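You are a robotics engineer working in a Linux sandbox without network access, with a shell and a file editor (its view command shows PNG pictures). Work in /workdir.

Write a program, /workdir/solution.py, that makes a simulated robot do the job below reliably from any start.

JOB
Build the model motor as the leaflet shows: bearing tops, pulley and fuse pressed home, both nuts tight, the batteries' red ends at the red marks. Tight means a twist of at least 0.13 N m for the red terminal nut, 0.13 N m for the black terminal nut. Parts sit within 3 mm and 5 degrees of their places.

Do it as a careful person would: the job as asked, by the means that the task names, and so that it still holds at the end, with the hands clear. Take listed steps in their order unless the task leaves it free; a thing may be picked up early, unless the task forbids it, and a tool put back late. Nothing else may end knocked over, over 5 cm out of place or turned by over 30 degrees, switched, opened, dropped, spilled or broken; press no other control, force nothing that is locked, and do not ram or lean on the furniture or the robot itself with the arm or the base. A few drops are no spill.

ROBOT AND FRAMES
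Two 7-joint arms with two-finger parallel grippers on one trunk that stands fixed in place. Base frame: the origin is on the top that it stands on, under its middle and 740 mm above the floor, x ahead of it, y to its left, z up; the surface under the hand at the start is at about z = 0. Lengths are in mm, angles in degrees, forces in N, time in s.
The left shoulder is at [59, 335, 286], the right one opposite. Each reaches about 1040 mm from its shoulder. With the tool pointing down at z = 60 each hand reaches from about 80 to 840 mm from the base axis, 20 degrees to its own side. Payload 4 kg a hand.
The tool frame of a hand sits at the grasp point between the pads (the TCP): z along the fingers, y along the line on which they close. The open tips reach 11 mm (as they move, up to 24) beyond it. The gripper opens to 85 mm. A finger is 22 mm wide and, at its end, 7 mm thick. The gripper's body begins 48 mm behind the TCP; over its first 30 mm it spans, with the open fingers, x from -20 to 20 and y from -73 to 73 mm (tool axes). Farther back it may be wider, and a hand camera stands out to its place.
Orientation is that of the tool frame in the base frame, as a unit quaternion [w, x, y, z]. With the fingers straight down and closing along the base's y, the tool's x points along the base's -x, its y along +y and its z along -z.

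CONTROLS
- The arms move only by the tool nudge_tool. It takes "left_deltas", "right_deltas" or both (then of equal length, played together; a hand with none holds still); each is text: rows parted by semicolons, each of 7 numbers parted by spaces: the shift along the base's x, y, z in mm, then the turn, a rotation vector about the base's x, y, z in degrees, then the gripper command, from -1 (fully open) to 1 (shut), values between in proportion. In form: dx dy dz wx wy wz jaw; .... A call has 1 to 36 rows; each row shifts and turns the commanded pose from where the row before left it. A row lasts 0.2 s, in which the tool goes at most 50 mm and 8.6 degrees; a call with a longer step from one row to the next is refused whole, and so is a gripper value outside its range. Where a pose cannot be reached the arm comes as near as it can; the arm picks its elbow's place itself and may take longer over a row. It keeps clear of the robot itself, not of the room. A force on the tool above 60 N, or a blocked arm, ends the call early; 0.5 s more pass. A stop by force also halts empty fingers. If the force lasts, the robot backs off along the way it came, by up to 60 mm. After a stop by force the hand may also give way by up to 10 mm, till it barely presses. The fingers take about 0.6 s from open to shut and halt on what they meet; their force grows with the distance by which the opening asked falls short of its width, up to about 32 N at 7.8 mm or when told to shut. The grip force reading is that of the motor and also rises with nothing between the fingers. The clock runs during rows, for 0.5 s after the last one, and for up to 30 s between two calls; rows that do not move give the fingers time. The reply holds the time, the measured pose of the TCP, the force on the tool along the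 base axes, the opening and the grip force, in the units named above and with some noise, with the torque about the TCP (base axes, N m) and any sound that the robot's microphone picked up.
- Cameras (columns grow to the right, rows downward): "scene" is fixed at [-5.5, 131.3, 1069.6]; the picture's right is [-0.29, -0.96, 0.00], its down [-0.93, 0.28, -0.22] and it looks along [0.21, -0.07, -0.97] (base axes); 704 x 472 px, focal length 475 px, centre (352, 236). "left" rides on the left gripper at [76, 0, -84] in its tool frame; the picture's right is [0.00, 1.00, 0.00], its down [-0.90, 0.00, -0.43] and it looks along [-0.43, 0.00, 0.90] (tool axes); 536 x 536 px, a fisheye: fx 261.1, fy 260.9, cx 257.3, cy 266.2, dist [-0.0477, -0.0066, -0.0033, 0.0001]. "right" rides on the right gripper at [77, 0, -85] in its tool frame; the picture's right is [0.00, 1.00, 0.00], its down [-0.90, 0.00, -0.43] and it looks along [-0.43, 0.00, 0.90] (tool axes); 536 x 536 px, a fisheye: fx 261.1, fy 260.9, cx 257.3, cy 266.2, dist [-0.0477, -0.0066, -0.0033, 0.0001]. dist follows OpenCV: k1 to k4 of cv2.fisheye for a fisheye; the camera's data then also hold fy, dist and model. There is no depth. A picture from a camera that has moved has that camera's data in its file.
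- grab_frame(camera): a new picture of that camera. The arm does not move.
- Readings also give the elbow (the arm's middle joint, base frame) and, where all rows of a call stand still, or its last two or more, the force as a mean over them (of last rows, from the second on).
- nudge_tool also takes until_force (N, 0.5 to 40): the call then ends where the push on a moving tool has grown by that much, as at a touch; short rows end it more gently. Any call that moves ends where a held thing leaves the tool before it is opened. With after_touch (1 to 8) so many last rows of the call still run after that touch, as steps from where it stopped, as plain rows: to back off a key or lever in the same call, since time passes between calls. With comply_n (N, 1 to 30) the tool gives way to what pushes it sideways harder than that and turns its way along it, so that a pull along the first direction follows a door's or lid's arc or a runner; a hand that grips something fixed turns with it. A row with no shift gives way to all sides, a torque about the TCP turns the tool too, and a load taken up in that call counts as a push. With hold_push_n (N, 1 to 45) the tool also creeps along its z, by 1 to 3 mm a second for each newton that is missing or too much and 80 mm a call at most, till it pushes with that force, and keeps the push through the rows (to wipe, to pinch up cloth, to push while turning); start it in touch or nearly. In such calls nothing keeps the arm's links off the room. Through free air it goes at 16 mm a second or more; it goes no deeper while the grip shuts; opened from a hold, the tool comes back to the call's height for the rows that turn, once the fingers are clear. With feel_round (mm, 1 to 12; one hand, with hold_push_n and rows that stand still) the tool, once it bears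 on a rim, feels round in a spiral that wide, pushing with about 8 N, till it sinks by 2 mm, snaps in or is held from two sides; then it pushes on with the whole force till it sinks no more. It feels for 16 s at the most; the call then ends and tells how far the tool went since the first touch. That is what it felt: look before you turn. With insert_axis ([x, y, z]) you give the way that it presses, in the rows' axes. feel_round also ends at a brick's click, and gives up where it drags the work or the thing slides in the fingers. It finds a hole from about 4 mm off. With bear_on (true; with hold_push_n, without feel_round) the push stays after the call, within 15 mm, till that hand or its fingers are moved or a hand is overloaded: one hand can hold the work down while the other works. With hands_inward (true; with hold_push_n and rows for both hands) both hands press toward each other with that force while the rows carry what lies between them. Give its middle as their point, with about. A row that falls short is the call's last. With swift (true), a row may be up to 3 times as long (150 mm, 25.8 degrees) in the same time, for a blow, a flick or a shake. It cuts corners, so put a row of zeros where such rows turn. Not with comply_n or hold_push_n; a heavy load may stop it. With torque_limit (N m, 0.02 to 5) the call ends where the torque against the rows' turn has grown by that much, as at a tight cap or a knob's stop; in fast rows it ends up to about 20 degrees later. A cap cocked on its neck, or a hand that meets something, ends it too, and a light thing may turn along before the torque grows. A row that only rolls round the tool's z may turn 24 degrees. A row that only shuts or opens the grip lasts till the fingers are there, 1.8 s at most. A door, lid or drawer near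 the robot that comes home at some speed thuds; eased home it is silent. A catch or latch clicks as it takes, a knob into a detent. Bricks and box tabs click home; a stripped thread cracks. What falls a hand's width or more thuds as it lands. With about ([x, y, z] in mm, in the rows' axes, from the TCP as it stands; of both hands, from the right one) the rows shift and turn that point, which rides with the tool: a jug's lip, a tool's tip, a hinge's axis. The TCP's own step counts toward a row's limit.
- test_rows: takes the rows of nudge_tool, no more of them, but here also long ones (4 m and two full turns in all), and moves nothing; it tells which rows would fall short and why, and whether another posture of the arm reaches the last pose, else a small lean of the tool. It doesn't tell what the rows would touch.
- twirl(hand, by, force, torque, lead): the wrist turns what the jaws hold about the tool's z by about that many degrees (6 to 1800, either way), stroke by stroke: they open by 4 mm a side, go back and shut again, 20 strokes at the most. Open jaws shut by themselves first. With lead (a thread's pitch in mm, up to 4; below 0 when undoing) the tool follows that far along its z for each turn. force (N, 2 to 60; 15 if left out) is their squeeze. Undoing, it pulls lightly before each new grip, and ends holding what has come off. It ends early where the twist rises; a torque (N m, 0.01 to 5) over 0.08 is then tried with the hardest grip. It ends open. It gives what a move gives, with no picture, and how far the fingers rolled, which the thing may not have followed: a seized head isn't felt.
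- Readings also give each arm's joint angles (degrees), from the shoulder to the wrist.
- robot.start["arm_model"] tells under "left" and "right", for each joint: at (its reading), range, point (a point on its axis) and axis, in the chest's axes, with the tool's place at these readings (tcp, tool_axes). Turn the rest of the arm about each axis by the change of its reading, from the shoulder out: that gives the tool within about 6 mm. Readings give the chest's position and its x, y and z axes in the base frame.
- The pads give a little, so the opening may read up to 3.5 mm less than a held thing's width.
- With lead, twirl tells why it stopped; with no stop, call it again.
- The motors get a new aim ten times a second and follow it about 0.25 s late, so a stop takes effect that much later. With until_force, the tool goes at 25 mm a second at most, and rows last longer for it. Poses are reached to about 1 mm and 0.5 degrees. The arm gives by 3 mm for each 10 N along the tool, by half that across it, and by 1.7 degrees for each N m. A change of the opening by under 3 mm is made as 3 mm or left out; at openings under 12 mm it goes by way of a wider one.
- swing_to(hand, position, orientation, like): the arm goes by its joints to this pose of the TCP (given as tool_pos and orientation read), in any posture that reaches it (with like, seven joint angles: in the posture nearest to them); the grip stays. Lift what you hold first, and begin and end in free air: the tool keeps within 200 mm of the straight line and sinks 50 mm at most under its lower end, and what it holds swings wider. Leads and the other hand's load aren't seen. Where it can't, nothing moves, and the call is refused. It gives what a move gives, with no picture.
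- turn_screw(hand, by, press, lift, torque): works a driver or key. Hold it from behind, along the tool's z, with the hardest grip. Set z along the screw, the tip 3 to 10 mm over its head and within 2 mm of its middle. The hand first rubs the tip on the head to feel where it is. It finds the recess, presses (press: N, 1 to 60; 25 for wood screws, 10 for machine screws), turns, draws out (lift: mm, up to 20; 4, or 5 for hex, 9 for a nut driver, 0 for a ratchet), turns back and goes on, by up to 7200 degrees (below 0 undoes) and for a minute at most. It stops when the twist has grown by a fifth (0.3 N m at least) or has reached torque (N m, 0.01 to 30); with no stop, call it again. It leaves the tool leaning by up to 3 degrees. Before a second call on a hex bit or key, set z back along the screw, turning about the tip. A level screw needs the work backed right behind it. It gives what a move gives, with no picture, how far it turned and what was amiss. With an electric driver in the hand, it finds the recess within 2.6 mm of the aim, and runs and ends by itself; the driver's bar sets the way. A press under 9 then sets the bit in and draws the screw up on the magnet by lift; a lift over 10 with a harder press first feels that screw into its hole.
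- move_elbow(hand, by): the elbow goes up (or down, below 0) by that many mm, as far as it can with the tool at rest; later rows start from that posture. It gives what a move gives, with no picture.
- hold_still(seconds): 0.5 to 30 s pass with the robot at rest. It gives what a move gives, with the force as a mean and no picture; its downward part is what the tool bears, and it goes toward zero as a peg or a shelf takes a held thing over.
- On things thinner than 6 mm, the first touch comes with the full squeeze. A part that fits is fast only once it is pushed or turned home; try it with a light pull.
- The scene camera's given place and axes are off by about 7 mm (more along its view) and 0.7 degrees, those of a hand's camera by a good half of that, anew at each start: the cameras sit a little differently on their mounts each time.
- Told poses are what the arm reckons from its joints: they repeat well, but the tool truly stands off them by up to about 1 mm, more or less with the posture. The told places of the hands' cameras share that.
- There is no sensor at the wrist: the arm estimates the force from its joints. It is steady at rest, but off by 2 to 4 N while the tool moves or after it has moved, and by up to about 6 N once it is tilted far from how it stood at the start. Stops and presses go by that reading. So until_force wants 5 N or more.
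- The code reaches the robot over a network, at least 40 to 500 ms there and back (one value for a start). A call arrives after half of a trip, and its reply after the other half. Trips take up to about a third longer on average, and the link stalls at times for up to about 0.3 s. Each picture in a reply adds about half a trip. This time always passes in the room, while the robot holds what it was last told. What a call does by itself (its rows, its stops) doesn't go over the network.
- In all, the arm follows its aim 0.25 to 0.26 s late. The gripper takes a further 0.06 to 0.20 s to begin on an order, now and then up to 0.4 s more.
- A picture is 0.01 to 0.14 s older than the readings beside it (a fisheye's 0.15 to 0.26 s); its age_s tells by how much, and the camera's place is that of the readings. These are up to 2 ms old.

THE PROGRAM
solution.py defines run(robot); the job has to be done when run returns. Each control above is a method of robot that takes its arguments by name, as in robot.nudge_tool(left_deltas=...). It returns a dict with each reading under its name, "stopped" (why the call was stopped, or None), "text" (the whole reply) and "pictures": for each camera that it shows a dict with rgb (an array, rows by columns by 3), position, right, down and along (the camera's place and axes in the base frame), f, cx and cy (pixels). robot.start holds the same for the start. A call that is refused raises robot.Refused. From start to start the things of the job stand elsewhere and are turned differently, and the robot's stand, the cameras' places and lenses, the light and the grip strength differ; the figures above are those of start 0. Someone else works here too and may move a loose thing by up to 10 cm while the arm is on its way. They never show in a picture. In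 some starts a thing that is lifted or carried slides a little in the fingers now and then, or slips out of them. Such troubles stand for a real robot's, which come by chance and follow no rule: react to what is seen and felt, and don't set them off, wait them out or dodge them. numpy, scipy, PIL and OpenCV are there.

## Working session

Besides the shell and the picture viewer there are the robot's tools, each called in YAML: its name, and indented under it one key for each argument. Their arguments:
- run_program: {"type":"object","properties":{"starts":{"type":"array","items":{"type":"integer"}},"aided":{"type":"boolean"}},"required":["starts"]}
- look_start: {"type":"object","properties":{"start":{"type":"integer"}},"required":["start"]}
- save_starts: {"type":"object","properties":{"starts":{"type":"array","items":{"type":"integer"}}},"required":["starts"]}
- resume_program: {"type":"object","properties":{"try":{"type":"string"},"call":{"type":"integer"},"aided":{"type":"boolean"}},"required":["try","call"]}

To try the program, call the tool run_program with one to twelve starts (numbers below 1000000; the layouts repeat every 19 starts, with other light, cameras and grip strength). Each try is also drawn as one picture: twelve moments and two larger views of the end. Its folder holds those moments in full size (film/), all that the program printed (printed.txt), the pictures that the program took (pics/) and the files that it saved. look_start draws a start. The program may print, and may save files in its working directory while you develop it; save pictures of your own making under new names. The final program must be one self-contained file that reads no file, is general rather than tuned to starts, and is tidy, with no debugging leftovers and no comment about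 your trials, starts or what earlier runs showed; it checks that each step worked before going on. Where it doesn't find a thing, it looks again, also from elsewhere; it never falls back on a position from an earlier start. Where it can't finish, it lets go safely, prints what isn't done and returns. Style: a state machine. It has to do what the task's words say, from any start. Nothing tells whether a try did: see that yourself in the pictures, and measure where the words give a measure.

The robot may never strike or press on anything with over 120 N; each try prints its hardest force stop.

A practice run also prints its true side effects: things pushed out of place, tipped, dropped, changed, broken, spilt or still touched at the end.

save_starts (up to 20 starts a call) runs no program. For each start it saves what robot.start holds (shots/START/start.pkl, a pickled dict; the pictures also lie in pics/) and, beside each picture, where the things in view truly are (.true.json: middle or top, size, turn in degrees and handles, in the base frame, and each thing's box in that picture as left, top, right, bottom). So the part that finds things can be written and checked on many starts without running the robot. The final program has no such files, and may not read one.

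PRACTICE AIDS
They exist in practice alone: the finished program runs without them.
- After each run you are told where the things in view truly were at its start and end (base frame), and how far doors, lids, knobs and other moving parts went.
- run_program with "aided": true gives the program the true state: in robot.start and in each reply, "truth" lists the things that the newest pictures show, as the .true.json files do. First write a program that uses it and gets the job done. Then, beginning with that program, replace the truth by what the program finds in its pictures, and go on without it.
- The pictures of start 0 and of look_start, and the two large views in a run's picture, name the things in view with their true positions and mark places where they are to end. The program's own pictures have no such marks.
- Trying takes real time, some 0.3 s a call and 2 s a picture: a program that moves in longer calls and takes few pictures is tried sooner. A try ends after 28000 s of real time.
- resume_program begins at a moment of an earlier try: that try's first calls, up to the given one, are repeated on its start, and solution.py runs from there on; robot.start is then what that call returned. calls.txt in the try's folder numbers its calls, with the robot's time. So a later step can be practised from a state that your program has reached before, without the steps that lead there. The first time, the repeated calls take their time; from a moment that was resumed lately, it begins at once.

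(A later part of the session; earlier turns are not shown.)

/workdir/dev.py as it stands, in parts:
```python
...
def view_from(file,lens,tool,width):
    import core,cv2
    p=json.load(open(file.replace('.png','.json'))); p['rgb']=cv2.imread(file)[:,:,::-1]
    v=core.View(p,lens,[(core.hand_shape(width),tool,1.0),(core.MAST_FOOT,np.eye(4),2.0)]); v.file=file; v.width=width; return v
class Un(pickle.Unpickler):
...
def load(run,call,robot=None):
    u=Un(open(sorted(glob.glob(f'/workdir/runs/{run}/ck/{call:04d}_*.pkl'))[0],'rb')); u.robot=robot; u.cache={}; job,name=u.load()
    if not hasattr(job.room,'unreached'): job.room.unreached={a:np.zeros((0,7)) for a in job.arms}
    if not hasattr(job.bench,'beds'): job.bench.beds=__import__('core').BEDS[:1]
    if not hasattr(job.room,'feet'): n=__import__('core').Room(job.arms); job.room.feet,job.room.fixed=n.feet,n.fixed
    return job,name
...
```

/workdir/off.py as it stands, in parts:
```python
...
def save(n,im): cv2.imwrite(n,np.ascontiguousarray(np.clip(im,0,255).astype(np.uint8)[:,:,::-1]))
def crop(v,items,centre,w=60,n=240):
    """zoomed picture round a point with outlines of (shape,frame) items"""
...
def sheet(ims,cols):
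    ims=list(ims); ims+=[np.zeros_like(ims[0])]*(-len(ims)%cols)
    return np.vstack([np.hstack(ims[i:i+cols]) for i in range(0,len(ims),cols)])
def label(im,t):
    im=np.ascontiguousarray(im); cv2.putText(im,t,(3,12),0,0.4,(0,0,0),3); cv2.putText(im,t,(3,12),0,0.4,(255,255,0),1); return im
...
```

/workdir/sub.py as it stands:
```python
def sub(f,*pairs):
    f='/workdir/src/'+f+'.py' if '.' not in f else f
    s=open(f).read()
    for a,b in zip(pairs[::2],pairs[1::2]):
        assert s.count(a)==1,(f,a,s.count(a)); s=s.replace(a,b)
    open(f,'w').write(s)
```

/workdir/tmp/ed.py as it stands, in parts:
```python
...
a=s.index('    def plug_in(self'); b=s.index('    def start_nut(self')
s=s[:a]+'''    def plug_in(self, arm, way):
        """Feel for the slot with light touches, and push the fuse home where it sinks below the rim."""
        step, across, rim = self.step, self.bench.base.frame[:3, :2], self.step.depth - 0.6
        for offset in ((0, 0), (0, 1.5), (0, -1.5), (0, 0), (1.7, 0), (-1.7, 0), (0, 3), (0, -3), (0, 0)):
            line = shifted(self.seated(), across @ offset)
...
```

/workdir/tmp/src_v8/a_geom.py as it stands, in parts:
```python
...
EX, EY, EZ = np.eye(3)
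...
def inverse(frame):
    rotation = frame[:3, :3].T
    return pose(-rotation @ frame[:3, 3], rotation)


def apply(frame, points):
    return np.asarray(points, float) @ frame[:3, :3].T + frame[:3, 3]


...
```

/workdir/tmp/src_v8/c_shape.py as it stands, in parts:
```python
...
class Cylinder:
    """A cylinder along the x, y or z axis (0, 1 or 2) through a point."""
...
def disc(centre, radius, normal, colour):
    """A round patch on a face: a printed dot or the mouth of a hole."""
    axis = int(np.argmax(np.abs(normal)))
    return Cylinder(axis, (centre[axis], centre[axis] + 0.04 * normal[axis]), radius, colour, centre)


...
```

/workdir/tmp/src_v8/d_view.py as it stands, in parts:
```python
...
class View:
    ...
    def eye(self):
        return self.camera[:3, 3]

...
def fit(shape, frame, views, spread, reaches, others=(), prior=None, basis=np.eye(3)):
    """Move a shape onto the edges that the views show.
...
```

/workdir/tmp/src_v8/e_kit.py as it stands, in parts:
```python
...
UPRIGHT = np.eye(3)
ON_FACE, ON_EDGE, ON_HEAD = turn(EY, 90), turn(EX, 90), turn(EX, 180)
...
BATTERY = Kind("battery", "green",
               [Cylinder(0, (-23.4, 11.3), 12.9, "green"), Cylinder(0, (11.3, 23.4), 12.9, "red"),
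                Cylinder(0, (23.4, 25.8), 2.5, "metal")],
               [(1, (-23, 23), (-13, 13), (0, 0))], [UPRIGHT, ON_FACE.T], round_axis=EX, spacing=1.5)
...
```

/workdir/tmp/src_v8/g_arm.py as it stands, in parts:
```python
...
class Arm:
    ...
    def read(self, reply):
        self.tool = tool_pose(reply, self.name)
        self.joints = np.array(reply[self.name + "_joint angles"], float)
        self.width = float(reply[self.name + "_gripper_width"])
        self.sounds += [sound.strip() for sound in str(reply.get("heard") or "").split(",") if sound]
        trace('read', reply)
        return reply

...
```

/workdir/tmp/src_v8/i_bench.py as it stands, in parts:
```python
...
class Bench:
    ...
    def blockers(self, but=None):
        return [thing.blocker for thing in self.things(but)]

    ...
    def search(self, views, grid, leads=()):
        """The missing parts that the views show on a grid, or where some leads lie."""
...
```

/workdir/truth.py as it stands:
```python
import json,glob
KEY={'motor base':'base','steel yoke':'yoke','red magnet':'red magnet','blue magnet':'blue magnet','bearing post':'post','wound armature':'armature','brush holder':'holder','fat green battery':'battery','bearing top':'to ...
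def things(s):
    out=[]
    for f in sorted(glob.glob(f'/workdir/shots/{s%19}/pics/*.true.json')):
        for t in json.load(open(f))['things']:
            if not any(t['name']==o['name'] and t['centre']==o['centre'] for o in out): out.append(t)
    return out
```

View /workdir/tmp/a.png

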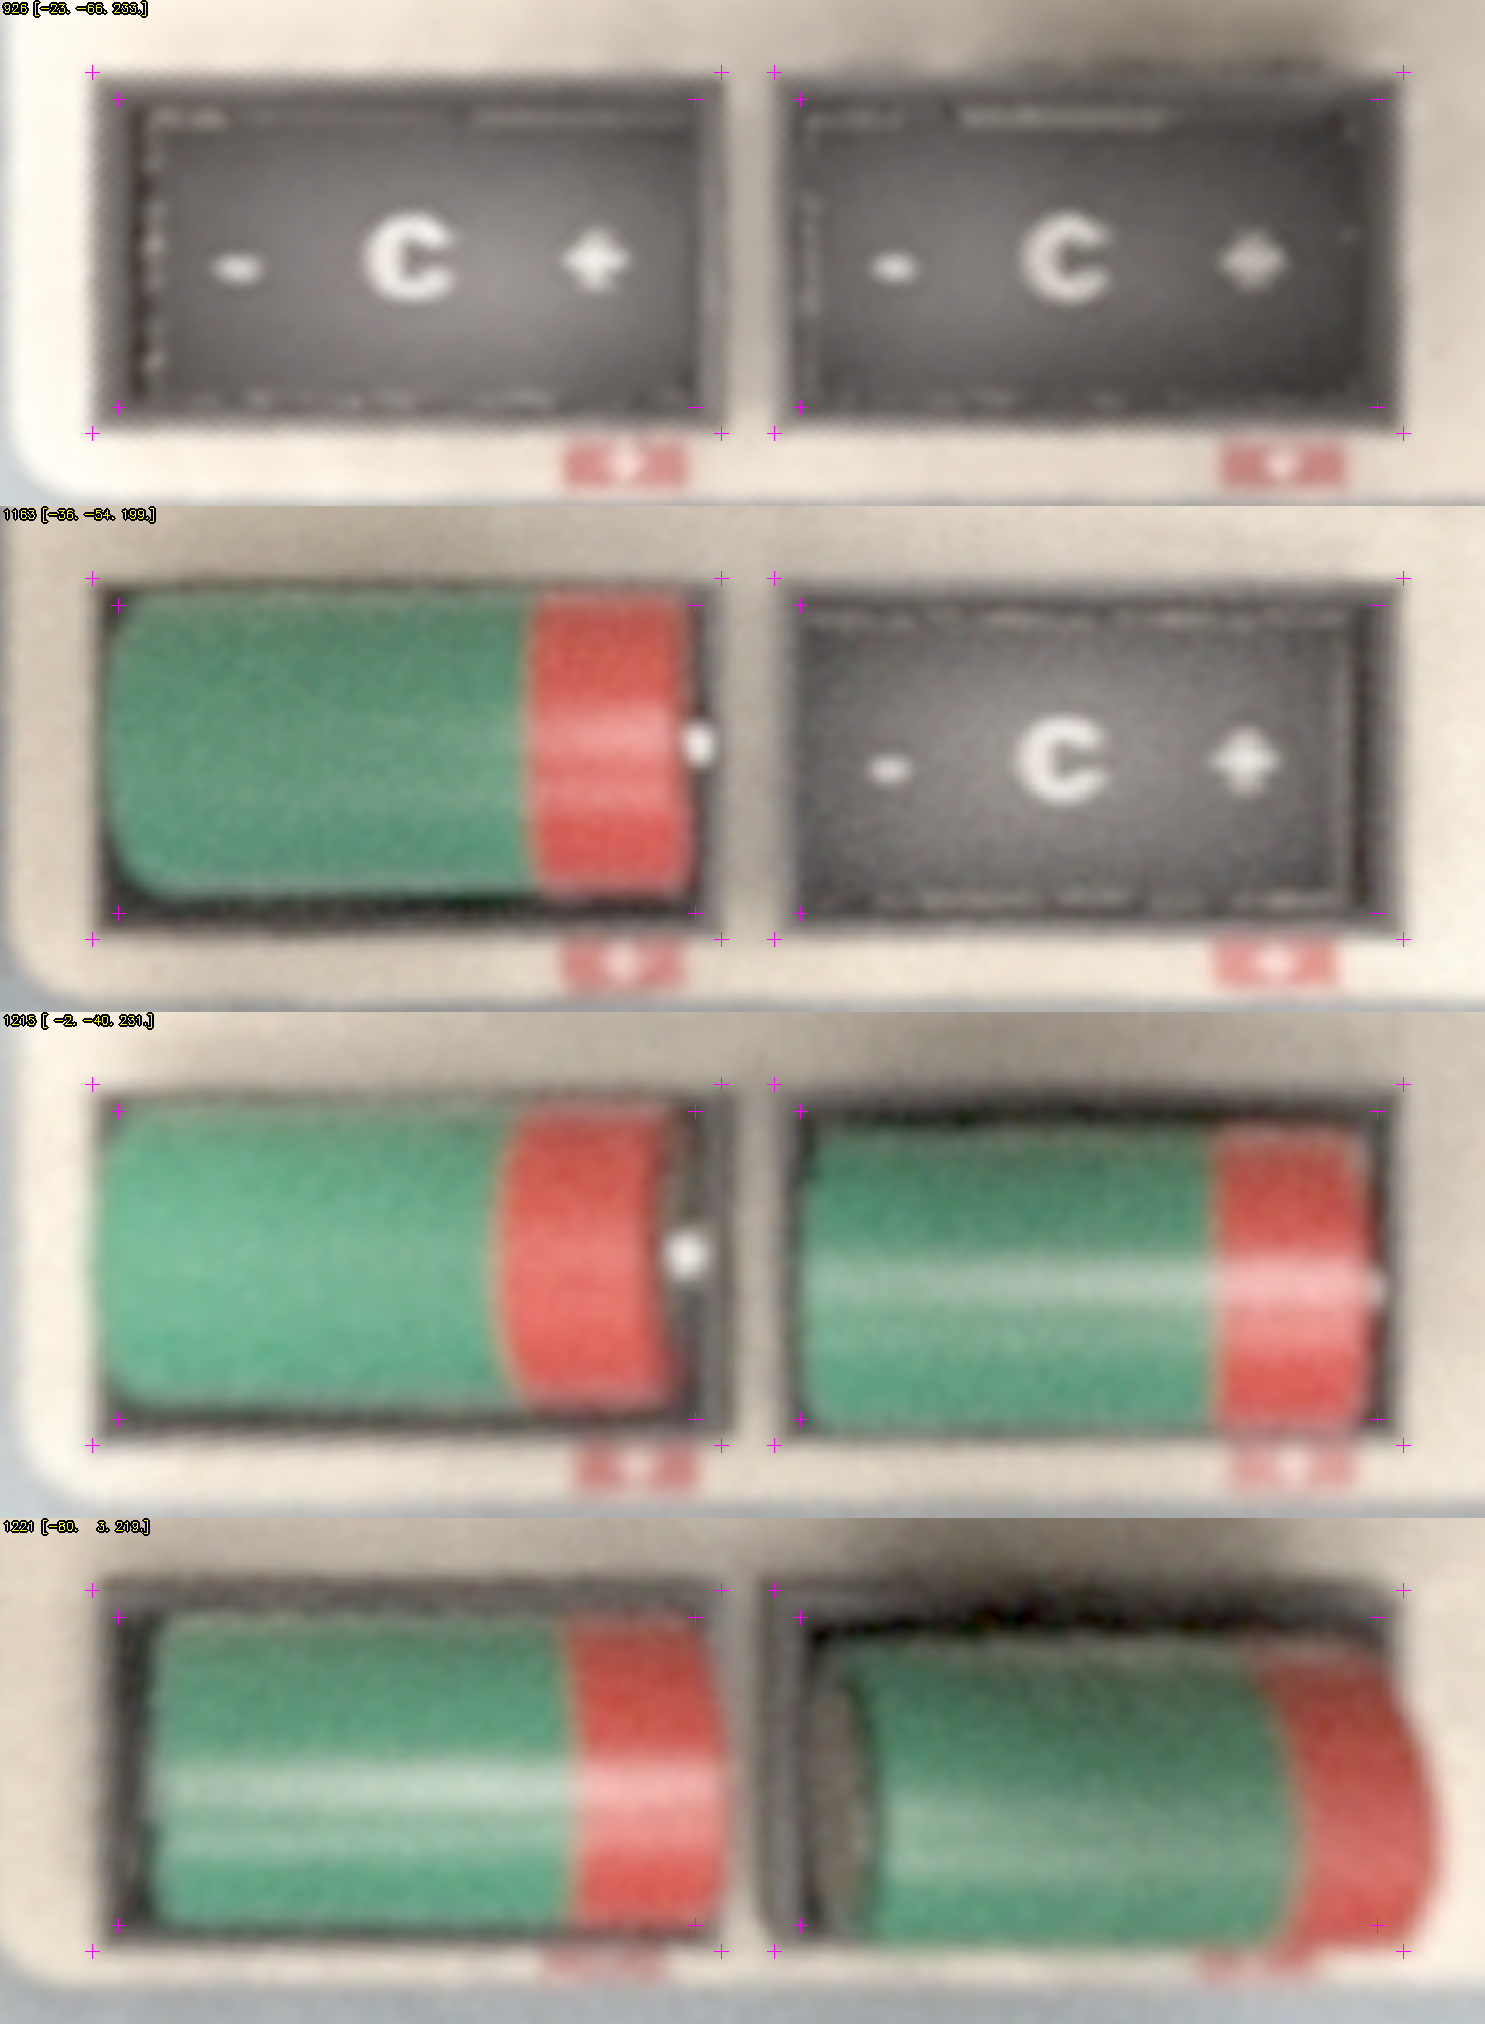

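```bash
cd /workdir && cat sl; python - <<'EOF'
import glob,re
for f in sorted(glob.glob('runs/04[6-9]*/log.txt')+glob.glob('runs/05*/log.txt')):
    L=open(f).read().split('\n'); out=[]; cur=[]
    for l in L:
        if ' plan ' in l: cur=[re.sub(r'.* plan ','',l)[:60]]
        if ' grasp ' in l: cur.append(re.sub(r'.* grasp ','g',l))
        if ' hold ' in l and abs(float(l.split()[-1]))>1.8: cur.append('slide'+l.split()[-1])
        if ' short ' in l and 'of 8.4' in l: cur.append('S'+re.sub(r'.* short ','',l).split()[0])
        if re.search(r'check (rear|front) battery',l) and cur:
            out.append(' '.join(cur)+' => '+l[l.rindex('['):]); cur=[]
    for o in out: print(f.split('/')[1][:3],f.split('/')[1][9:],o)
EOF
```

```text
#!/bin/bash
# sl run step [extra-exclude] : log from the first sight of a step
n=$(grep -m1 "== sight $2" runs/$1/log.txt | sed -E 's/^\[([0-9]+).*/\1/'); ./lg $1 $n 99999 "== (sight|prepare|approach|choose|carry|insert|recover|take)|steady|base 0\.[5-9]|stop |first|stock|T part${3:+|$3}"
046 130 right 1.84 26.0 40 [0, 0] [ 0.   0.  19.3]  g0.69 [-0.97  0.42 -0.  ] S2.3 => [-0.7 -0.4 -0.1]
046 130 right 2.79 26.0 40 [7, 9] [ 2.9  0.  21.9]  g0.8 [0.02 0.5  0.  ] S1.6 => [ 0.4  0.9 -0.1]
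046 131 right 2.08 26.0 40 [0, 0] [ 0.   0.  19.9]  g0.66 [-0.85 -0.24  0.  ] S2.0 => [ 0.9  0.3 -0.1]
046 131 right 2.78 26.0 40 [7, 9] [ 2.9  0.  21.9]  g0.68 [-0.94 -0.1   0.01] S2.7 => [ 1.5 -1.8  4.4]
046 132 right 1.86 26.0 40 [0, 0] [ 0.   0.  19.9]  g0.67 [-0.7  -0.48 -0.  ] S2.7 => [ 1.7 -0.7 -0. ]
046 132 right 4.21 26.0 40 [11, 9] [ 2.9  0.  21.9]  g0.66 [-0.38 -0.44  0.01] S2.9 => [ 0.1 -0.5 -0.1]
046 133 right 1.87 26.0 40 [3, 0] [-0.   0.  19.9]  g0.65 [-1.06  0.49 -0.02] S2.2 => [-0.9  0.3 -0.1]
046 133 right 3.89 26.0 40 [17, 9] [ 2.9  0.  22.3]  g0.6 [-1.19  0.28  0.01] S2.5 => [-0.8  0.6  0. ]
049 137 right 1.94 26.0 40 [0, 0] [-0.   0.  19.3]  g0.68 [ 0.41 -0.08  0.01] S2.3 => [-1.1  0.3 -0. ]
049 137 right 3.59 26.0 40 [7, 8] [ 2.9  0.  21.9]  g0.69 [ 0.17 -0.1   0.  ] S1.3 => [ 0.6 -0.1  0. ]
049 138 right 1.85 26.0 40 [0, 0] [-0.   0.  19.9]  g0.66 [-0.24  0.14  0.  ] S2.0 => [-1.2 -0.8 -0. ]
049 138 right 4.04 26.0 40 [4, 4] [-0.   0.  21.1]  g0.75 [-0.73  0.22  0.01] S1.3 => [-1.4  1.9  1.2]
049 139 right 2.03 26.0 40 [0, 0] [ 0.   0.  19.3]  g0.69 [0.17 0.05 0.01] S2.5 => [-0.2 -0.8 -0. ]
049 139 right 4.75 26.0 40 [8, 4] [-0.   0.  21.1]  g0.73 [-1.33  0.03  0.01] S1.0 => [0.1 1.3 0. ]
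049 140 right 1.86 26.0 40 [0, 0] [-0.   0.  19.9]  g0.62 [ 0.43 -0.27  0.01] S2.0 => [-0.9  0.2 -0. ]
049 140 right 2.75 26.0 40 [7, 8] [ 2.9  0.  21.9]  g0.69 [ 0.39 -0.41  0.01] S2.1 => [-0.1 -1.3  0. ]
049 153 right 3.69 26.0 40 [8, 8] [ 6.5  0.  22.3]  g0.56 [ 0.73 -0.34  0.01] S2.5 => [ 1.2  0.8 -0. ]
049 153 right 4.12 26.0 40 [7, 8] [-2.9  0.  21.9]  g0.67 [-0.17 -0.19  0.  ] S1.1 => [-0.5 -0.2 -0.1]
049 154 right 2.45 26.0 40 [8, 8] [ 2.8  0.  21.3]  g0.6 [-0.02  0.19 -0.  ] S1.4 => [-0.4 -0.6 -0. ]
049 154 right 2.63 26.0 40 [8, 9] [ 2.9  0.  21.9]  g0.71 [0.13 0.25 0.03] S1.2 => [-0.3 -0.9 -0. ]
049 167 right 3.54 26.0 40 [4, 0] [-0.   0.  21.1]  g0.72 [-0.8  -0.28  0.  ] S1.4 => [-1.6  1.3 -0.2]
049 167 right 4.9 26.0 40 [17, 9] [ 2.9  0.  21.9]  g0.69 [-0.56 -0.34  0.  ] S1.6 => [ 0.8 -0.8 -0.1]
052 141 left 2.45 26.0 40 [8, 7] [ 2.8  0.  21.3]  g0.58 [-0.86  0.16 -0.  ] S2.7 => [-0.1 -0.1 -0.1]
052 141 right 3.1 26.0 40 [8, 8] [ 2.9  0.  21.9]  g0.54 [0.45 0.17 0.02] S2.1 => [ 0.  -0.5 -0. ]
052 142 right 1.98 26.0 40 [0, 0] [ 7.2  0.  19.9]  g0.34 [0.55 0.28 0.01] S1.6 => [-0.2 -0.6  0.1]
052 142 right 2.72 26.0 40 [8, 9] [ 2.9  0.  21.9]  g0.56 [-0.66  0.32  0.  ] S1.9 => [-1.4 -1.5  3. ]
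052 143 right 1.85 26.0 40 [0, 0] [-0.   0.  19.9]  g0.69 [-1.54  0.41 -0.02] S2.2 => [-0.8 -0.3 -0.1]
052 143 right 2.98 26.0 40 [7, 9] [ 2.9  0.  21.9]  g0.69 [-0.36  0.53  0.01] S2.1 => [-1.  -0.7 -0.7]
052 144 right 2.95 26.0 40 [0, 4] [ 7.2  0.  19.6]  g0.59 [ 1.05 -0.08  0.02] S1.7 => [ 0.1 -0.2 -0.1]
052 144 left 2.69 26.0 40 [7, 9] [ 2.9  0.  21.9]  g0.76 [ 0.29 -0.23  0.01] S2.5 => [-0.6 -0.3  0. ]
052 145 right 2.33 26.0 40 [8, 8] [ 2.8  0.  21.3]  g0.59 [-0.26 -0.36  0.  ] S2.1 => [-1.3  0.3 -0. ]
052 145 right 2.61 26.0 40 [8, 9] [ 2.9  0.  21.9]  g0.57 [-0.64 -0.37  0.01] S2.0 => [-0.6 -1.2 -0.1]
052 151 right 1.85 26.0 40 [0, 0] [ 0.   0.  19.9]  g0.58 [-0.78  0.06 -0.  ] S1.7 => [-0.1 -0.7 -0. ]
052 151 right 4.44 26.0 40 [17, 9] [ 2.9  0.  21.9]  g0.72 [-0.57 -0.    0.01] S1.4 => [-0.7  1.3 -0. ]
052 186 right 3.41 26.0 40 [15, 15] [ 5.4  0.  20. ]  g0.58 [-0.    0.12  0.  ] S2.5 => [-0.   0.4 -0. ]
052 186 right 5.2 26.0 40 [4, 4] [-14.4   0.   21.1]  g0.79 [-0.9  -0.05 -0.  ] S2.0 => [-0.6  1.4 -0.6]
055 147 right 1.83 26.0 40 [0, 0] [-0.   0.  19.3]  g0.71 [0.27 0.04 0.01] S2.5 => [ 0.9  0.4 -0. ]
055 147 right 2.81 26.0 40 [0, 4] [-0.   0.  21.1]  g0.73 [-0.14 -0.07  0.01] S1.9 => [-0.2  1.4 -1.4]
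055 150 right 2.07 26.0 40 [0, 0] [ 0.   0.  19.9]  g0.62 [-0.41 -0.26  0.  ] S1.8 => [ 0.2 -0.1 -0.1]
055 150 right 2.73 26.0 40 [7, 9] [ 2.9  0.  21.9]  g0.62 [-1.06 -0.04  0.01] S1.7 => [ 0.1 -1.3  1.5]
055 152 right 1.85 26.0 40 [0, 0] [-0.   0.  19.9]  g0.71 [-0.42  0.09 -0.  ] S3.0 => [-0.1  0.2 -0.2]
055 152 right 3.86 26.0 40 [0, 4] [-21.6   0.   21.1]  g0.7 [-0.13  0.53  0.02] S1.8 => [-0.1  1.5  0. ]
055 157 left 2.19 26.0 40 [12, 8] [ 2.8  0.  21.3]  g0.71 [-1.5   0.35 -0.  ] S2.4 => [-0.2  0.8 -0.1]
055 157 right 4.08 26.0 40 [4, 4] [-0.   0.  21.1]  g0.7 [-0.24  0.37  0.01] S2.2 => [-0.7 -0.9 -0. ]
055 158 right 2.25 26.0 40 [0, 0] [-10.8   0.   19.3]  g0.6 [ 0.21 -0.01  0.01] S2.5 => [ 1.9 -0.4  0. ]
055 158 left 2.58 26.0 40 [7, 8] [ 2.9  0.  21.9]  g0.49 [ 1.38 -0.36  0.02] S3.1 => [ 0.3 -1.  -0. ]
055 159 right 1.85 26.0 40 [0, 0] [-0.   0.  19.9]  g0.66 [-0.31  0.37  0.01] S2.0 => [ 0.1  0.1 -0.1]
055 159 right 2.69 26.0 40 [0, 4] [ 0.   0.  20.9]  g0.68 [-0.38  0.44  0.01] S2.1 => [-0.5 -1.  -0. ]
055 172 right 5.13 26.0 40 [21, 15] [-1.1  0.  22.9]  g0.69 [-0.24  0.26  0.02] S1.7 => [-0.1  0.3 -0. ]
055 172 right 4.22 26.0 40 [7, 11] [-2.9  0.  21.9]  g0.67 [-0.22  0.37  0.01] S3.1 => [-1.1  1.1 -0. ]
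056 160 left 2.34 26.0 40 [9, 7] [ 2.7  0.  20.7]  g0.63 [ 0.34 -0.19  0.  ] S6.3 S0.9 => [ 1.9  0.5 -1.4]
056 160 right 3.15 26.0 40 [8, 8] [ 2.9  0.  21.9]  g0.47 [-1.05 -0.45  0.  ] S2.1 => [ 0.7 -0.6 -0.1]
056 161 right 1.97 26.0 40 [0, 0] [ 7.2  0.  19.9]  g0.45 [-0.57 -0.18  0.01] S1.1 => [-0.1  1.5 -0.1]
056 161 right 2.7 26.0 40 [10, 8] [ 2.9  0.  21.9]  g0.61 [-0.19 -0.28 -0.  ] S2.3 => [-0.2 -1.4 -0. ]
056 162 right 1.86 26.0 40 [0, 0] [-0.   0.  19.9]  g0.67 [-1.5   0.23 -0.01] S6.2 S-1.0 => [-0.9 -0.4 -0.1]
056 162 right 2.96 26.0 40 [8, 9] [ 2.9  0.  21.9]  g0.68 [-0.55  0.23  0.01] slide2.6 S2.2 => [-1.3  1.  -0.6]
056 163 right 2.93 26.0 40 [0, 4] [ 3.6  0.  19.9]  g0.55 [ 0.52 -0.32  0.01] S0.7 => [ 0.9  0.2 -1.2]
056 163 left 2.67 26.0 40 [0, 4] [ 0.   0.  20.9]  g0.67 [ 0.43 -0.62 -0.  ] S1.9 => [-0.1  0.2  0. ]
056 164 right 2.33 26.0 40 [8, 8] [ 2.8  0.  21.3]  g0.63 [-0.85  0.45  0.01] S1.9 => [-0.3  0.1 -0.1]
056 164 right 2.58 26.0 40 [8, 8] [ 2.9  0.  21.9]  g0.5 [-0.71  0.29  0.01] S1.6 => [ 0.6 -1.2 -0. ]
056 165 right 1.87 26.0 40 [0, 0] [ 0.   0.  19.9]  g0.73 [0.75 0.17 0.01] S1.8 => [-1.  -0.3 -1. ]
056 165 right 3.08 26.0 40 [0, 4] [-0.   0.  20.9]  g0.77 [0.52 0.15 0.02] S2.3 => [-0.2  1.1 -0.1]
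056 169 right 2.03 26.0 40 [0, 0] [ 0.   0.  19.9]  g0.7 [0.69 0.32 0.01] S1.5 => [ 1.9  0.3 -0. ]
056 169 right 2.75 26.0 40 [7, 8] [ 2.9  0.  21.9]  g0.67 [0.43 0.35 0.01] S2.3 => [0.4 1.2 0. ]
056 170 right 1.86 26.0 40 [0, 0] [ 0.   0.  19.9]  g0.62 [-1.65 -0.2  -0.01] S1.9 => [-0.  -0.8 -0.1]
056 170 right 4.41 26.0 40 [17, 8] [ 2.9  0.  21.9]  g0.73 [-0.66 -0.46  0.01] S3.0 => [-1.  -0.6 -1. ]
056 171 right 1.88 26.0 40 [3, 0] [-0.   0.  19.9]  g0.64 [-0.45  0.51 -0.  ] S2.3 => [ 0.1 -0.3 -0. ]
056 171 right 3.66 26.0 40 [0, 4] [-18.    0.   21.1]  g0.62 [1.16 0.88 0.02] S2.7 => [-0.2 -1.2 -0.1]
056 174 left 1.85 26.0 40 [0, 0] [ 0.   0.  19.3]  g0.66 [ 0.35 -0.21  0.01] S2.2 => [-0.1 -0.1 -0.1]
056 174 right 3.13 26.0 40 [7, 9] [ 2.9  0.  21.9]  g0.58 [0.49 0.   0.01] S2.2 => [ 0.9 -1.   0.1]
```

```bash
cd /workdir && for r in 056_start169 055_start158; do echo "== $r"; ./sl $r 'rear battery' | head -32 | cut -c1-220; done; sed -n 1,200p dev.py | head -120
```

```text
== 056_start169
794 check fuse [(0.66, 0.2), (0.72, 1.1), (0.67, 0.7), (0.65, 2.4), (0.64, 2.7)] [ 0.1 -0. 0. ]
794 colour 160 0.96 0.66
801 refind (0.83, ([190.6, 175.4, 16.7]), ([1., 2.]), 3.4)
801 plan right 2.03 26.0 40 [0, 0] [ 0. 0. 19.9] 
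807 refind (0.75, ([190.8, 175.2, 18.2]), ([0.4, 1.2]), 4.8)
807 == pick rear battery
811 closed 25.6 26.0 [ 0.9 0.4 -0.2]
813 grasp 0.7 [0.69 0.32 0.01]
818 hold 0.72 0.73 0.16 0.18 0.16 0.0
821 hold 0.64 0.63 0.29 0.21 0.21 0.1
823 lined [-0.32 0.07 -0.33]
824 short 1.5 of 8.4 [0.29 0.56]
826 == verify rear battery
837 check rear battery [(0.71, 2.1), (0.72, 2.5), (0.71, 2.4), (0.71, 3.5), (0.28, 8.9), (0.6, 4.6), (0.56, 2.5)] [ 1.9 0.3 -0. ]
837 colour 460 0.92 0.71
842 refind (0.78, ([ 70.7, 189.5, 11.5]), ([2.5, 0.6]), -1.5)
842 plan right 2.75 26.0 40 [7, 8] [ 2.9 0. 21.9] 
848 refind (0.74, ([ 71.9, 188.9, 13. ]), ([0.2, 0.8]), -0.2)
848 == pick front battery
852 closed 25.6 26.0 [-0.7 0.5 0.2]
854 grasp 0.67 [0.43 0.35 0.01]
859 hold 0.62 0.35 0.31 0.18 0.25 -0.0
862 hold 0.71 0.72 0.23 0.17 0.16 0.0
863 lined [-0.18 -0.61 -0.24]
864 short 2.3 of 8.4 [0.2 0.05]
866 == verify front battery
877 check front battery [(0.74, 1.4), (0.6, 2.4), (0.53, 4.7), (0.71, 2.2), (0.58, 7.0), (0.75, 1.6), (0.44, 5.0)] [0.4 1.2 0. ]
877 colour 460 0.92 0.74
877 == inspect None
891 check yoke [(0.7, 0.3), (0.7, 0.5), (0.64, 0.6), (0.61, 3.2), (0.66, 1.2), (0.65, 1.1), (0.62, 0.5)] [ 0.3 -0. 0. ]
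891 colour 272 0.89 0.7
891 check red magnet [(0.77, 0.5), (0.77, 0.8), (0.76, 1.0), (0.59, 3.8), (0.75, 1.2), (0.76, 1.0), (0.77, 1.7)] [ 0.6 -0.4 0.1]
== 055_start158
907 check fuse [(0.52, 0.6), (0.68, 1.8), (0.61, 2.2)] [ 1. 0.3 -1.3]
907 colour 160 0.89 0.68
916 refind (0.65, ([ 66.9, 169.8, 10.8]), ([2.9, 1.3]), -2.5)
916 plan right 2.25 26.0 40 [0, 0] [-10.8 0. 19.3] 
922 refind (0.74, ([ 66.8, 169.8, 12.4]), ([0.5, 1.3]), -1.0)
922 == pick rear battery
926 closed 25.6 26.0 [-0.3 -0.3 0.5]
928 grasp 0.6 [ 0.21 -0.01 0.01]
933 hold 0.68 0.69 0.48 0.25 0.22 0.0
936 hold 0.57 0.57 0.32 0.23 0.23 -0.1
937 lined [-0.02 1.23 -0.38]
938 short 2.5 of 8.4 [ 0.49 -0.48]
940 == verify rear battery
951 check rear battery [(0.76, 2.0), (0.76, 2.1), (0.75, 2.1), (0.76, 3.5), (0.38, 14.3), (0.45, 5.0), (0.76, 2.3)] [ 1.9 -0.4 0. ]
951 colour 480 0.89 0.76
957 refind (0.69, ([ 42.8, 232.1, 10.8]), ([3.8, 2.7]), -2.4)
957 plan right 2.17 26.0 40 [22, 22] [-6.8 0. 16.4] STAGE
963 refind (0.75, ([ 42.3, 230.4, 12.8]), ([0.2, 1.5]), -0.7)
963 == pick front battery
967 closed 25.6 26.0 [ 0.6 -0.5 0.7]
969 grasp 0.66 [-0.44 -0.05 -0. ]
970 == set_down front battery
975 hold 0.69 0.58 0.22 0.21 0.05 0.06 0.06 -0.2
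977 set 0.13
986 refind (0.94, ([ 101. , -123.8, 12.3]), ([1.5, 0. ]), -0.6)
986 plan left 2.58 26.0 40 [7, 8] [ 2.9 0. 21.9] 
992 refind (0.92, ([ 101.1, -123.8, 13.4]), ([0.6, 0.4]), 0.4)
992 == pick front battery
996 closed 25.6 26.0 [-0.5 0.7 -0.2]
998 grasp 0.49 [ 1.38 -0.36 0.02]
1004 hold 0.51 0.54 0.16 0.17 0.15 0.1
1007 hold 0.51 0.51 0.24 0.08 0.11 0.1
import sys,pickle,time,json,os,glob,traceback,io,zlib
import numpy as np
class Rec:
    """robot wrapper that records every call"""
    def __init__(s,robot,n=0):
        s._r=robot; s.start=robot.start; s.Refused=robot.Refused; s.n=n; s.f=open('log.txt','w'); s.rec=open('rec.pkl','wb'); s.t0=time.time(); s.last=robot.start
        pickle.dump(('start',{},robot.start),s.rec)
    def log(s,*a):
        with np.printoptions(suppress=True,precision=2,legacy='1.25'): print(f'[{s.n} {time.time()-s.t0:.0f}s]',*a,file=s.f,flush=True)
    def __getattr__(s,name):
        if name.startswith('_'): raise AttributeError(name)
        def f(**k):
            try: r=getattr(s._r,name)(**k)
            except s.Refused as e:
                s.log('REFUSED',name,e); pickle.dump((name,k,('refused',str(e))),s.rec); raise
            s.n+=1
            q=r
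            if r.get('pictures'): q=dict(r,pictures={c:dict(p,rgb=None) for c,p in r['pictures'].items()})
            pickle.dump((name,k,q,s.n),s.rec); s.rec.flush(); s.last=r
            return r
        return f
def kinds():
    import core
    return {k.name:k for k in vars(core).values() if isinstance(k,core.Kind)}
class Pk(pickle.Pickler):
    def persistent_id(s,o):
        import core
        if isinstance(o,Rec): return ('robot',)
        if isinstance(o,core.Kind): return ('kind',o.name)
        if isinstance(o,core.Step): return ('step',o.name)
        if isinstance(o,core.View): return ('view',o.file,o.lens,o.blockers[0][1],o.width)
def view_from(file,lens,tool,width):
    import core,cv2
    p=json.load(open(file.replace('.png','.json'))); p['rgb']=cv2.imread(file)[:,:,::-1]
    v=core.View(p,lens,[(core.hand_shape(width),tool,1.0),(core.MAST_FOOT,np.eye(4),2.0)]); v.file=file; v.width=width; return v
class Un(pickle.Unpickler):
    def persistent_load(s,p):
        import core
        if p[0]=='robot': return s.robot
        if p[0]=='kind': return kinds()[p[1]]
        if p[0]=='step': return core.STEP[p[1]]
        if p[1] not in s.cache: s.cache[p[1]]=view_from(*p[1:])
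        return s.cache[p[1]]
def load(run,call,robot=None):
    u=Un(open(sorted(glob.glob(f'/workdir/runs/{run}/ck/{call:04d}_*.pkl'))[0],'rb')); u.robot=robot; u.cache={}; job,name=u.load()
    if not hasattr(job.room,'unreached'): job.room.unreached={a:np.zeros((0,7)) for a in job.arms}
    if not hasattr(job.bench,'beds'): job.bench.beds=__import__('core').BEDS[:1]
    if not hasattr(job.room,'feet'): n=__import__('core').Room(job.arms); job.room.feet,job.room.fixed=n.feet,n.fixed
    return job,name
def nearest(r,kind,point):
    from truth import KEY
    name={'bearing post':'post','brush holder':'holder','bearing top':'top'}.get(kind.name,kind.name)
    ts=[t for t in r.last.get('truth',[]) if KEY.get(t['name'])==name]
    return min(ts,key=lambda t:np.linalg.norm(point-t['centre']),default=None)
def main(robot,resume=None,state=None,hook=None):
    import core
    r=Rec(robot,resume[1] if resume else 0); os.makedirs('ck',exist_ok=True); os.makedirs('v',exist_ok=True); count=[0]
    look=core.Arm.look
    def look2(arm):
        import cv2
        v=look(arm); v.width=round(arm.width); v.file=os.path.abspath(f'v/{r.n:04d}.png'); p=r.last['pictures'][arm.name]
        cv2.imwrite(v.file,np.ascontiguousarray(p['rgb'][:,:,::-1])); json.dump({k:np.asarray(x).tolist() for k,x in p.items() if k!='rgb'},open(v.file.replace('.png','.json'),'w')); return v
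    core.Arm.look=look2
    def trace(*a):
        if a[0]=='state':
            job,st=a[1:]; count[0]+=1
            Pk(open(f'ck/{r.n:04d}_{count[0]:03d}.pkl','wb')).dump((job,st.__name__)); r.log('==',st.__name__,job.step and job.step.name)
            if hook: hook(job,st,r)
        elif a[0]=='read':
            if a[1].get('heard'): r.log('HEARD',a[1]['heard'])
        elif a[0]=='part':
            t=nearest(r,a[1].kind,a[1].middle)
            if t: r.log('  T part err',np.round(a[1].middle-t['centre'],1),'tilt',t['tilt'],round(core.slope(a[1].frame[:3,2])))
        elif a[0]=='inhand':
            job=a[1]; arm=job.plan.arm; k=job.part.kind; m=core.apply(job.held,k.shape.middle); t=nearest(r,k,core.apply(arm.tool,m))
            if t: r.log('  T inhand',np.round(core.apply(core.inverse(arm.tool),t['centre'])-m,1),'tilt',t['tilt'],round(core.slope((arm.tool@job.held)[:3,2])))
        elif a[0]=='aim': pass
        else: r.log(*a)
    core.trace=trace
    try:
        if resume:
            job,name=load(*resume,r)
            for arm in job.arms: arm.read(robot.start) if arm.name+'_tool_pos' in robot.start else None
            st=state(job,r) if state else getattr(job,name)
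        else: job=core.Job(r); st=job.survey
        job.run(st)
    except StopIteration: r.log('stopped by hook')
    except Exception: r.log(traceback.format_exc()); print('EXCEPTION')
def records(run):
    f=open(glob.glob(f'/workdir/runs/{run}*/rec.pkl')[0],'rb'); out=[]
    while True:
        try: out.append(pickle.load(f))
        except (EOFError,pickle.UnpicklingError): return out
```

```bash
cd /workdir && python - <<'EOF'
from sub import sub
sub('e_kit','''                Cylinder(0, (23.4, 25.8), 2.5, "metal")],
               [(1, (-23, 23), (-13, 13), (0, 0))], [UPRIGHT, ON_FACE.T], round_axis=EX, spacing=1.5)''','''                Cylinder(0, (23.4, 25.8), 2.5, "metal"), disc((-23.4, 0, 0), 9.1, -EX, "metal")],
               [(1, (-23, 23), (-13, 13), (0, 0))], [UPRIGHT, ON_FACE.T, ON_FACE], round_axis=EX, spacing=1.5)''')
EOF
cat > tmp/bx.py <<'EOF'
from off import *
import dev,re
def cks(run):
    for f in sorted(glob.glob(f'/workdir/runs/{run}/ck/*.pkl'))[-40:]:
        u=dev.Un(open(f,'rb')); u.robot=None; u.cache={}; job,name=u.load(); yield int(os.path.basename(f)[:4]),job,name
tiles=[]
for run in sorted(os.path.basename(d) for d in glob.glob('/workdir/runs/05[256]_*')):
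    if not os.path.exists(f'/workdir/runs/{run}/ck'): continue
    C=list(cks(run))
    for (n,job,name),(n2,job2,name2),(n3,job3,name3) in zip(C,C[1:],C[2:]):
        if name=='insert' and job.step.kind is BATTERY and name2=='verify' and name3=='choose':
            arm=job.plan.arm; step=job.step; B=job3.bench.base.frame
            vf=[f for f in sorted(glob.glob(f'/workdir/runs/{run}/v/*.png')) if n<int(f[-8:-4])<=n2][0]
            v=dev.view_from(vf,arm.lens,np.eye(4),26); tool=v.told@inverse(arm.mount0) if hasattr(arm,'mount0') else arm.tool
            v=dev.view_from(vf,arm.lens,tool,round(arm.width))
            before=tool@job2.plan.arm.tool[:0] if 0 else tool@job.held
            f=fit(BATTERY.shape,before,[v],(1.5,0.3,0.1,0.3,0.3,0.3),(4,2.5,2,1.5),job.bench.blockers(),basis=B[:3,:3])
            f2=fit(BATTERY.shape,before,[v],(1.5,0.3,1.5,0.3,0.3,0.3),(4,2.5,2,1.5),job.bench.blockers(),basis=B[:3,:3])
            d=(f.frame-before)[:3,3]@B[:3,:3]; d2=(f2.frame-before)[:3,3]@B[:3,:3]
            last=apply(inverse(job2.bench.base.frame),job2.last_seen[:3,3])-step.seat[:3,3]
            end=job3.bench.built[step.name][:3,3]-step.seat[:3,3]
            cam=np.sign((v.eye-before[:3,3])@B[:3,0])
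            print(run[:3],run[9:],step.name[:5],'cam',cam,'refit',np.round(d[0],1),round(f.support,2),'free',np.round(d2[[0,2]],1),'last',np.round(last,1),'end',np.round(end,1),'jump',round(end[0]-last[0],1), 'base',np.round((B-job2.bench.base.frame)[:3,3]@B[:3,:3],1))
            if abs(end[0])>1.25: tiles.append(label(crop(v,[(BATTERY.shape,before)],before[:3,3],80,390),f'{run} {step.name} {end[0]:.1f}'))
save('/workdir/tmp/a.png',sheet(tiles,4))
EOF
./py tmp/bx.py
```

```text
052 141 rear  cam -1.0 refit -0.8 0.34 free [-2.   2.2] last [ 0.4 -0.1  2.7] end [-0.1 -0.1 -0.1] jump -0.4 base [ 0.5  0.1 -0.8]
052 141 front cam -1.0 refit 0.2 0.37 free [-1.8  2.4] last [0.1 0.1 2.1] end [ 0.  -0.5 -0. ] jump -0.1 base [ 0.   0.2 -0.5]
052 142 rear  cam -1.0 refit -1.2 0.43 free [-1.3  0.3] last [0.9 0.5 1.6] end [-0.2 -0.6  0.1] jump -1.1 base [ 0.1 -0.3 -0.3]
052 142 front cam -1.0 refit -1.2 0.24 free [-1.8  2.4] last [0.5 0.5 1.9] end [-0.2 -1.3  0. ] jump -0.7 base [-0.1 -0.4  0. ]
052 143 rear  cam -1.0 refit -1.7 0.54 free [-2.7  1.2] last [0.4 0.  2.2] end [-0.8 -0.3 -0.1] jump -1.1 base [ 0.2  0.2 -0.3]
052 143 front cam -1.0 refit -2.1 0.43 free [-1.5 -0.9] last [ 0.6 -1.   2.1] end [-1.  -0.7 -0.7] jump -1.6 base [-0.  -0.5 -0.6]
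052 144 rear  cam -1.0 refit 0.1 0.5 free [-0.8  1.2] last [-0.3  0.2  1.7] end [ 0.1 -0.2 -0.1] jump 0.4 base [ 0.5 -0.4 -0.6]
052 144 front cam 1.0 refit -0.4 0.6 free [-0.4  0.1] last [-0.7  1.   2.5] end [-0.6 -0.3  0. ] jump 0.1 base [-0.1 -0.1 -0.3]
052 145 rear  cam -1.0 refit -0.8 0.55 free [-1.3  1. ] last [-0.2 -0.4  2.1] end [-1.3  0.3 -0. ] jump -1.1 base [ 0.4  0.2 -0.5]
052 145 front cam -1.0 refit -1.1 0.45 free [-2.6  2.2] last [0.6 0.3 1.9] end [-0.6 -1.2 -0.1] jump -1.2 base [ 0.2 -0.1 -0.6]
052 151 rear  cam 1.0 refit 0.1 0.67 free [-0.2 -0.5] last [-0.1 -0.1  1.7] end [-0.1 -0.7 -0. ] jump 0.0 base [-0.1  0.  -0.1]
052 151 front cam -1.0 refit -0.6 0.51 free [-2.5  2.7] last [0.2 0.6 1.4] end [-0.7  1.3 -0. ] jump -0.9 base [-0.2 -0.2 -0.5]
052 186 rear  cam 1.0 refit 0.0 0.73 free [0.2 0.2] last [-0.4 -0.4  2.5] end [-0.   0.4 -0. ] jump 0.4 base [ 0.3  0.5 -1. ]
052 186 front cam -1.0 refit -0.2 0.56 free [-0.2 -0.1] last [1.1 0.4 2. ] end [-0.6  1.4 -0.6] jump -1.7 base [ 0.1  0.1 -0.6]
055 147 rear  cam -1.0 refit 0.6 0.59 free [-0.2  1.2] last [ 0.7 -0.5  2.5] end [ 0.9  0.4 -0. ] jump 0.1 base [-0.1  0.1 -0.5]
055 147 front cam -1.0 refit -1.6 0.69 free [-0.9 -1. ] last [0.  0.1 1.9] end [-0.2  1.4 -1.4] jump -0.3 base [ 0.3 -0.1 -0.3]
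055 150 rear  cam 1.0 refit 0.7 0.67 free [ 0.5 -0.3] last [-0.8  0.4  1.8] end [ 0.2 -0.1 -0.1] jump 1.1 base [-0.2  0.2 -0.1]
055 150 front cam 1.0 refit 0.8 0.69 free [ 0.5 -0.4] last [-0.8  0.4  1.7] end [ 0.1 -1.3  1.5] jump 0.9 base [-0.   0.3  0.4]
055 152 rear  cam -1.0 refit -0.5 0.6 free [-1.9  1.8] last [-0.4  0.   3. ] end [-0.1  0.2 -0.2] jump 0.4 base [ 0.5  0.1 -0.3]
055 152 front cam 1.0 refit 1.2 0.67 free [1.2 0. ] last [-0.6  0.1  1.8] end [-0.1  1.5  0. ] jump 0.6 base [ 0.2  0.2 -0.3]
055 157 rear  cam 1.0 refit -0.1 0.69 free [0.1 0.2] last [-0.1  0.5  2.4] end [-0.2  0.8 -0.1] jump -0.1 base [-0.2 -0.1 -0.7]
055 157 front cam -1.0 refit -0.2 0.53 free [-2.7  3. ] last [0.  0.2 2.2] end [-0.7 -0.9 -0. ] jump -0.7 base [ 0.2  0.  -0.2]
055 158 rear  cam 1.0 refit 0.6 0.44 free [0.7 0.1] last [ 0.7 -0.2  2.5] end [ 1.9 -0.4  0. ] jump 1.2 base [-0.   0.  -0.2]
055 158 front cam -1.0 refit 0.2 0.35 free [-0.6  2.2] last [-0.1 -0.6  3.1] end [ 0.3 -1.  -0. ] jump 0.4 base [-0.1 -0.3 -0.1]
055 159 rear  cam -1.0 refit -0.5 0.58 free [-2.5  2.3] last [ 0.5 -0.1  2. ] end [ 0.1  0.1 -0.1] jump -0.4 base [ 0.6  0.1 -0.8]
055 159 front cam 1.0 refit -0.3 0.69 free [-0.5 -0.2] last [-0.3 -0.6  2.1] end [-0.5 -1.  -0. ] jump -0.2 base [ 0.1  0.1 -0.7]
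055 172 rear  cam 1.0 refit -0.0 0.66 free [-0.4 -0.4] last [0.1 0.6 1.7] end [-0.1  0.3 -0. ] jump -0.2 base [ 0.  -0.  -0.5]
055 172 front cam -1.0 refit 0.1 0.52 free [-0.6  0.6] last [-0.3 -0.8  3.1] end [-1.1  1.1 -0. ] jump -0.8 base [ 0.2 -0.3 -0.8]
056 160 rear  cam -1.0 refit 0.2 0.53 free [-0.3  0.9] last [-0.4  1.3  0.9] end [ 1.9  0.5 -1.4] jump 2.3 base [ 0.5  0.4 -0.8]
056 160 front cam -1.0 refit 0.3 0.32 free [-1.5  2.5] last [ 1.  -0.3  2.1] end [ 0.7 -0.6 -0.1] jump -0.3 base [ 0.   0.2 -0.6]
056 161 rear  cam -1.0 refit -0.6 0.3 free [-2.1  2.7] last [-0.1  0.   1.1] end [-0.1  1.5 -0.1] jump -0.0 base [ 0.3 -0.1 -0.9]
056 161 front cam -1.0 refit 0.1 0.45 free [-2.1  2.6] last [ 0.2 -0.3  2.3] end [-0.2 -1.4 -0. ] jump -0.3 base [ 0.3 -0.1 -0.9]
056 162 rear  cam -1.0 refit -1.5 0.52 free [-2.3  1.2] last [ 0.8 -0.2 -1. ] end [-0.9 -0.4 -0.1] jump -1.7 base [ 0.5 -0.  -0.1]
056 162 front cam -1.0 refit -2.8 0.48 free [-2.5 -0.4] last [-0.2 -0.1  2.2] end [-1.3  1.  -0.6] jump -1.1 base [0.1 0.1 0.1]
056 163 rear  cam -1.0 refit 0.5 0.53 free [-1.2  2. ] last [ 0.2 -0.4  0.7] end [ 0.9  0.2 -1.2] jump 0.7 base [ 0.3 -0.5 -0.4]
056 163 front cam 1.0 refit -0.6 0.65 free [-0.6  0. ] last [-0.2  1.   1.9] end [-0.1  0.2  0. ] jump 0.1 base [ 0.4 -0.2 -0.3]
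056 164 rear  cam -1.0 refit 0.1 0.55 free [-1.6  2.6] last [-0.1  0.4  1.9] end [-0.3  0.1 -0.1] jump -0.2 base [ 0.2  0.1 -0.8]
056 164 front cam -1.0 refit -0.0 0.47 free [-1.6  2. ] last [0.8 0.5 1.6] end [ 0.6 -1.2 -0. ] jump -0.3 base [ 0.   0.1 -0.5]
056 165 rear  cam 1.0 refit -1.1 0.62 free [-1.3 -0.2] last [0.1 0.  1.8] end [-1.  -0.3 -1. ] jump -1.1 base [ 0.2  0.  -0.1]
056 165 front cam -1.0 refit 0.4 0.5 free [-2.4  2.7] last [-0.4  0.4  2.3] end [-0.2  1.1 -0.1] jump 0.2 base [-0.2  0.1 -0.1]
056 169 rear  cam 1.0 refit 0.1 0.63 free [-0.  -0.1] last [0.4 0.5 1.5] end [ 1.9  0.3 -0. ] jump 1.6 base [-0.2  0.1 -0.1]
056 169 front cam 1.0 refit -0.4 0.7 free [0.3 0.9] last [0.1 0.  2.3] end [0.4 1.2 0. ] jump 0.4 base [ 0.4  0.5 -0.4]
056 170 rear  cam 1.0 refit -0.2 0.63 free [-0.3 -0.2] last [-0.1  0.5  1.9] end [-0.  -0.8 -0.1] jump 0.1 base [ 0.1 -0.1 -0.3]
056 170 front cam -1.0 refit -1.6 0.51 free [-3.   1.9] last [ 0.7 -0.3  3. ] end [-1.  -0.6 -1. ] jump -1.7 base [ 0.2  0.5 -1.1]
056 171 rear  cam -1.0 refit 0.3 0.64 free [-0.   0.5] last [ 0.7 -0.3  2.3] end [ 0.1 -0.3 -0. ] jump -0.6 base [ 0.1  0.1 -0.5]
056 171 front cam 1.0 refit -0.1 0.6 free [0.6 1.6] last [0.2 0.1 2.8] end [-0.2 -1.2 -0.1] jump -0.4 base [ 0.  -0.2 -0.4]
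056 174 rear  cam 1.0 refit -0.4 0.67 free [-0.3  0.1] last [ 0.2 -0.2  2.2] end [-0.1 -0.1 -0.1] jump -0.3 base [-0.2 -0.2 -0.1]
056 174 front cam -1.0 refit -0.5 0.53 free [-0.9  0.9] last [-0.1 -0.3  2.2] end [ 0.9 -1.   0.1] jump 1.0 base [ 0.1 -0.2 -0.5]
```

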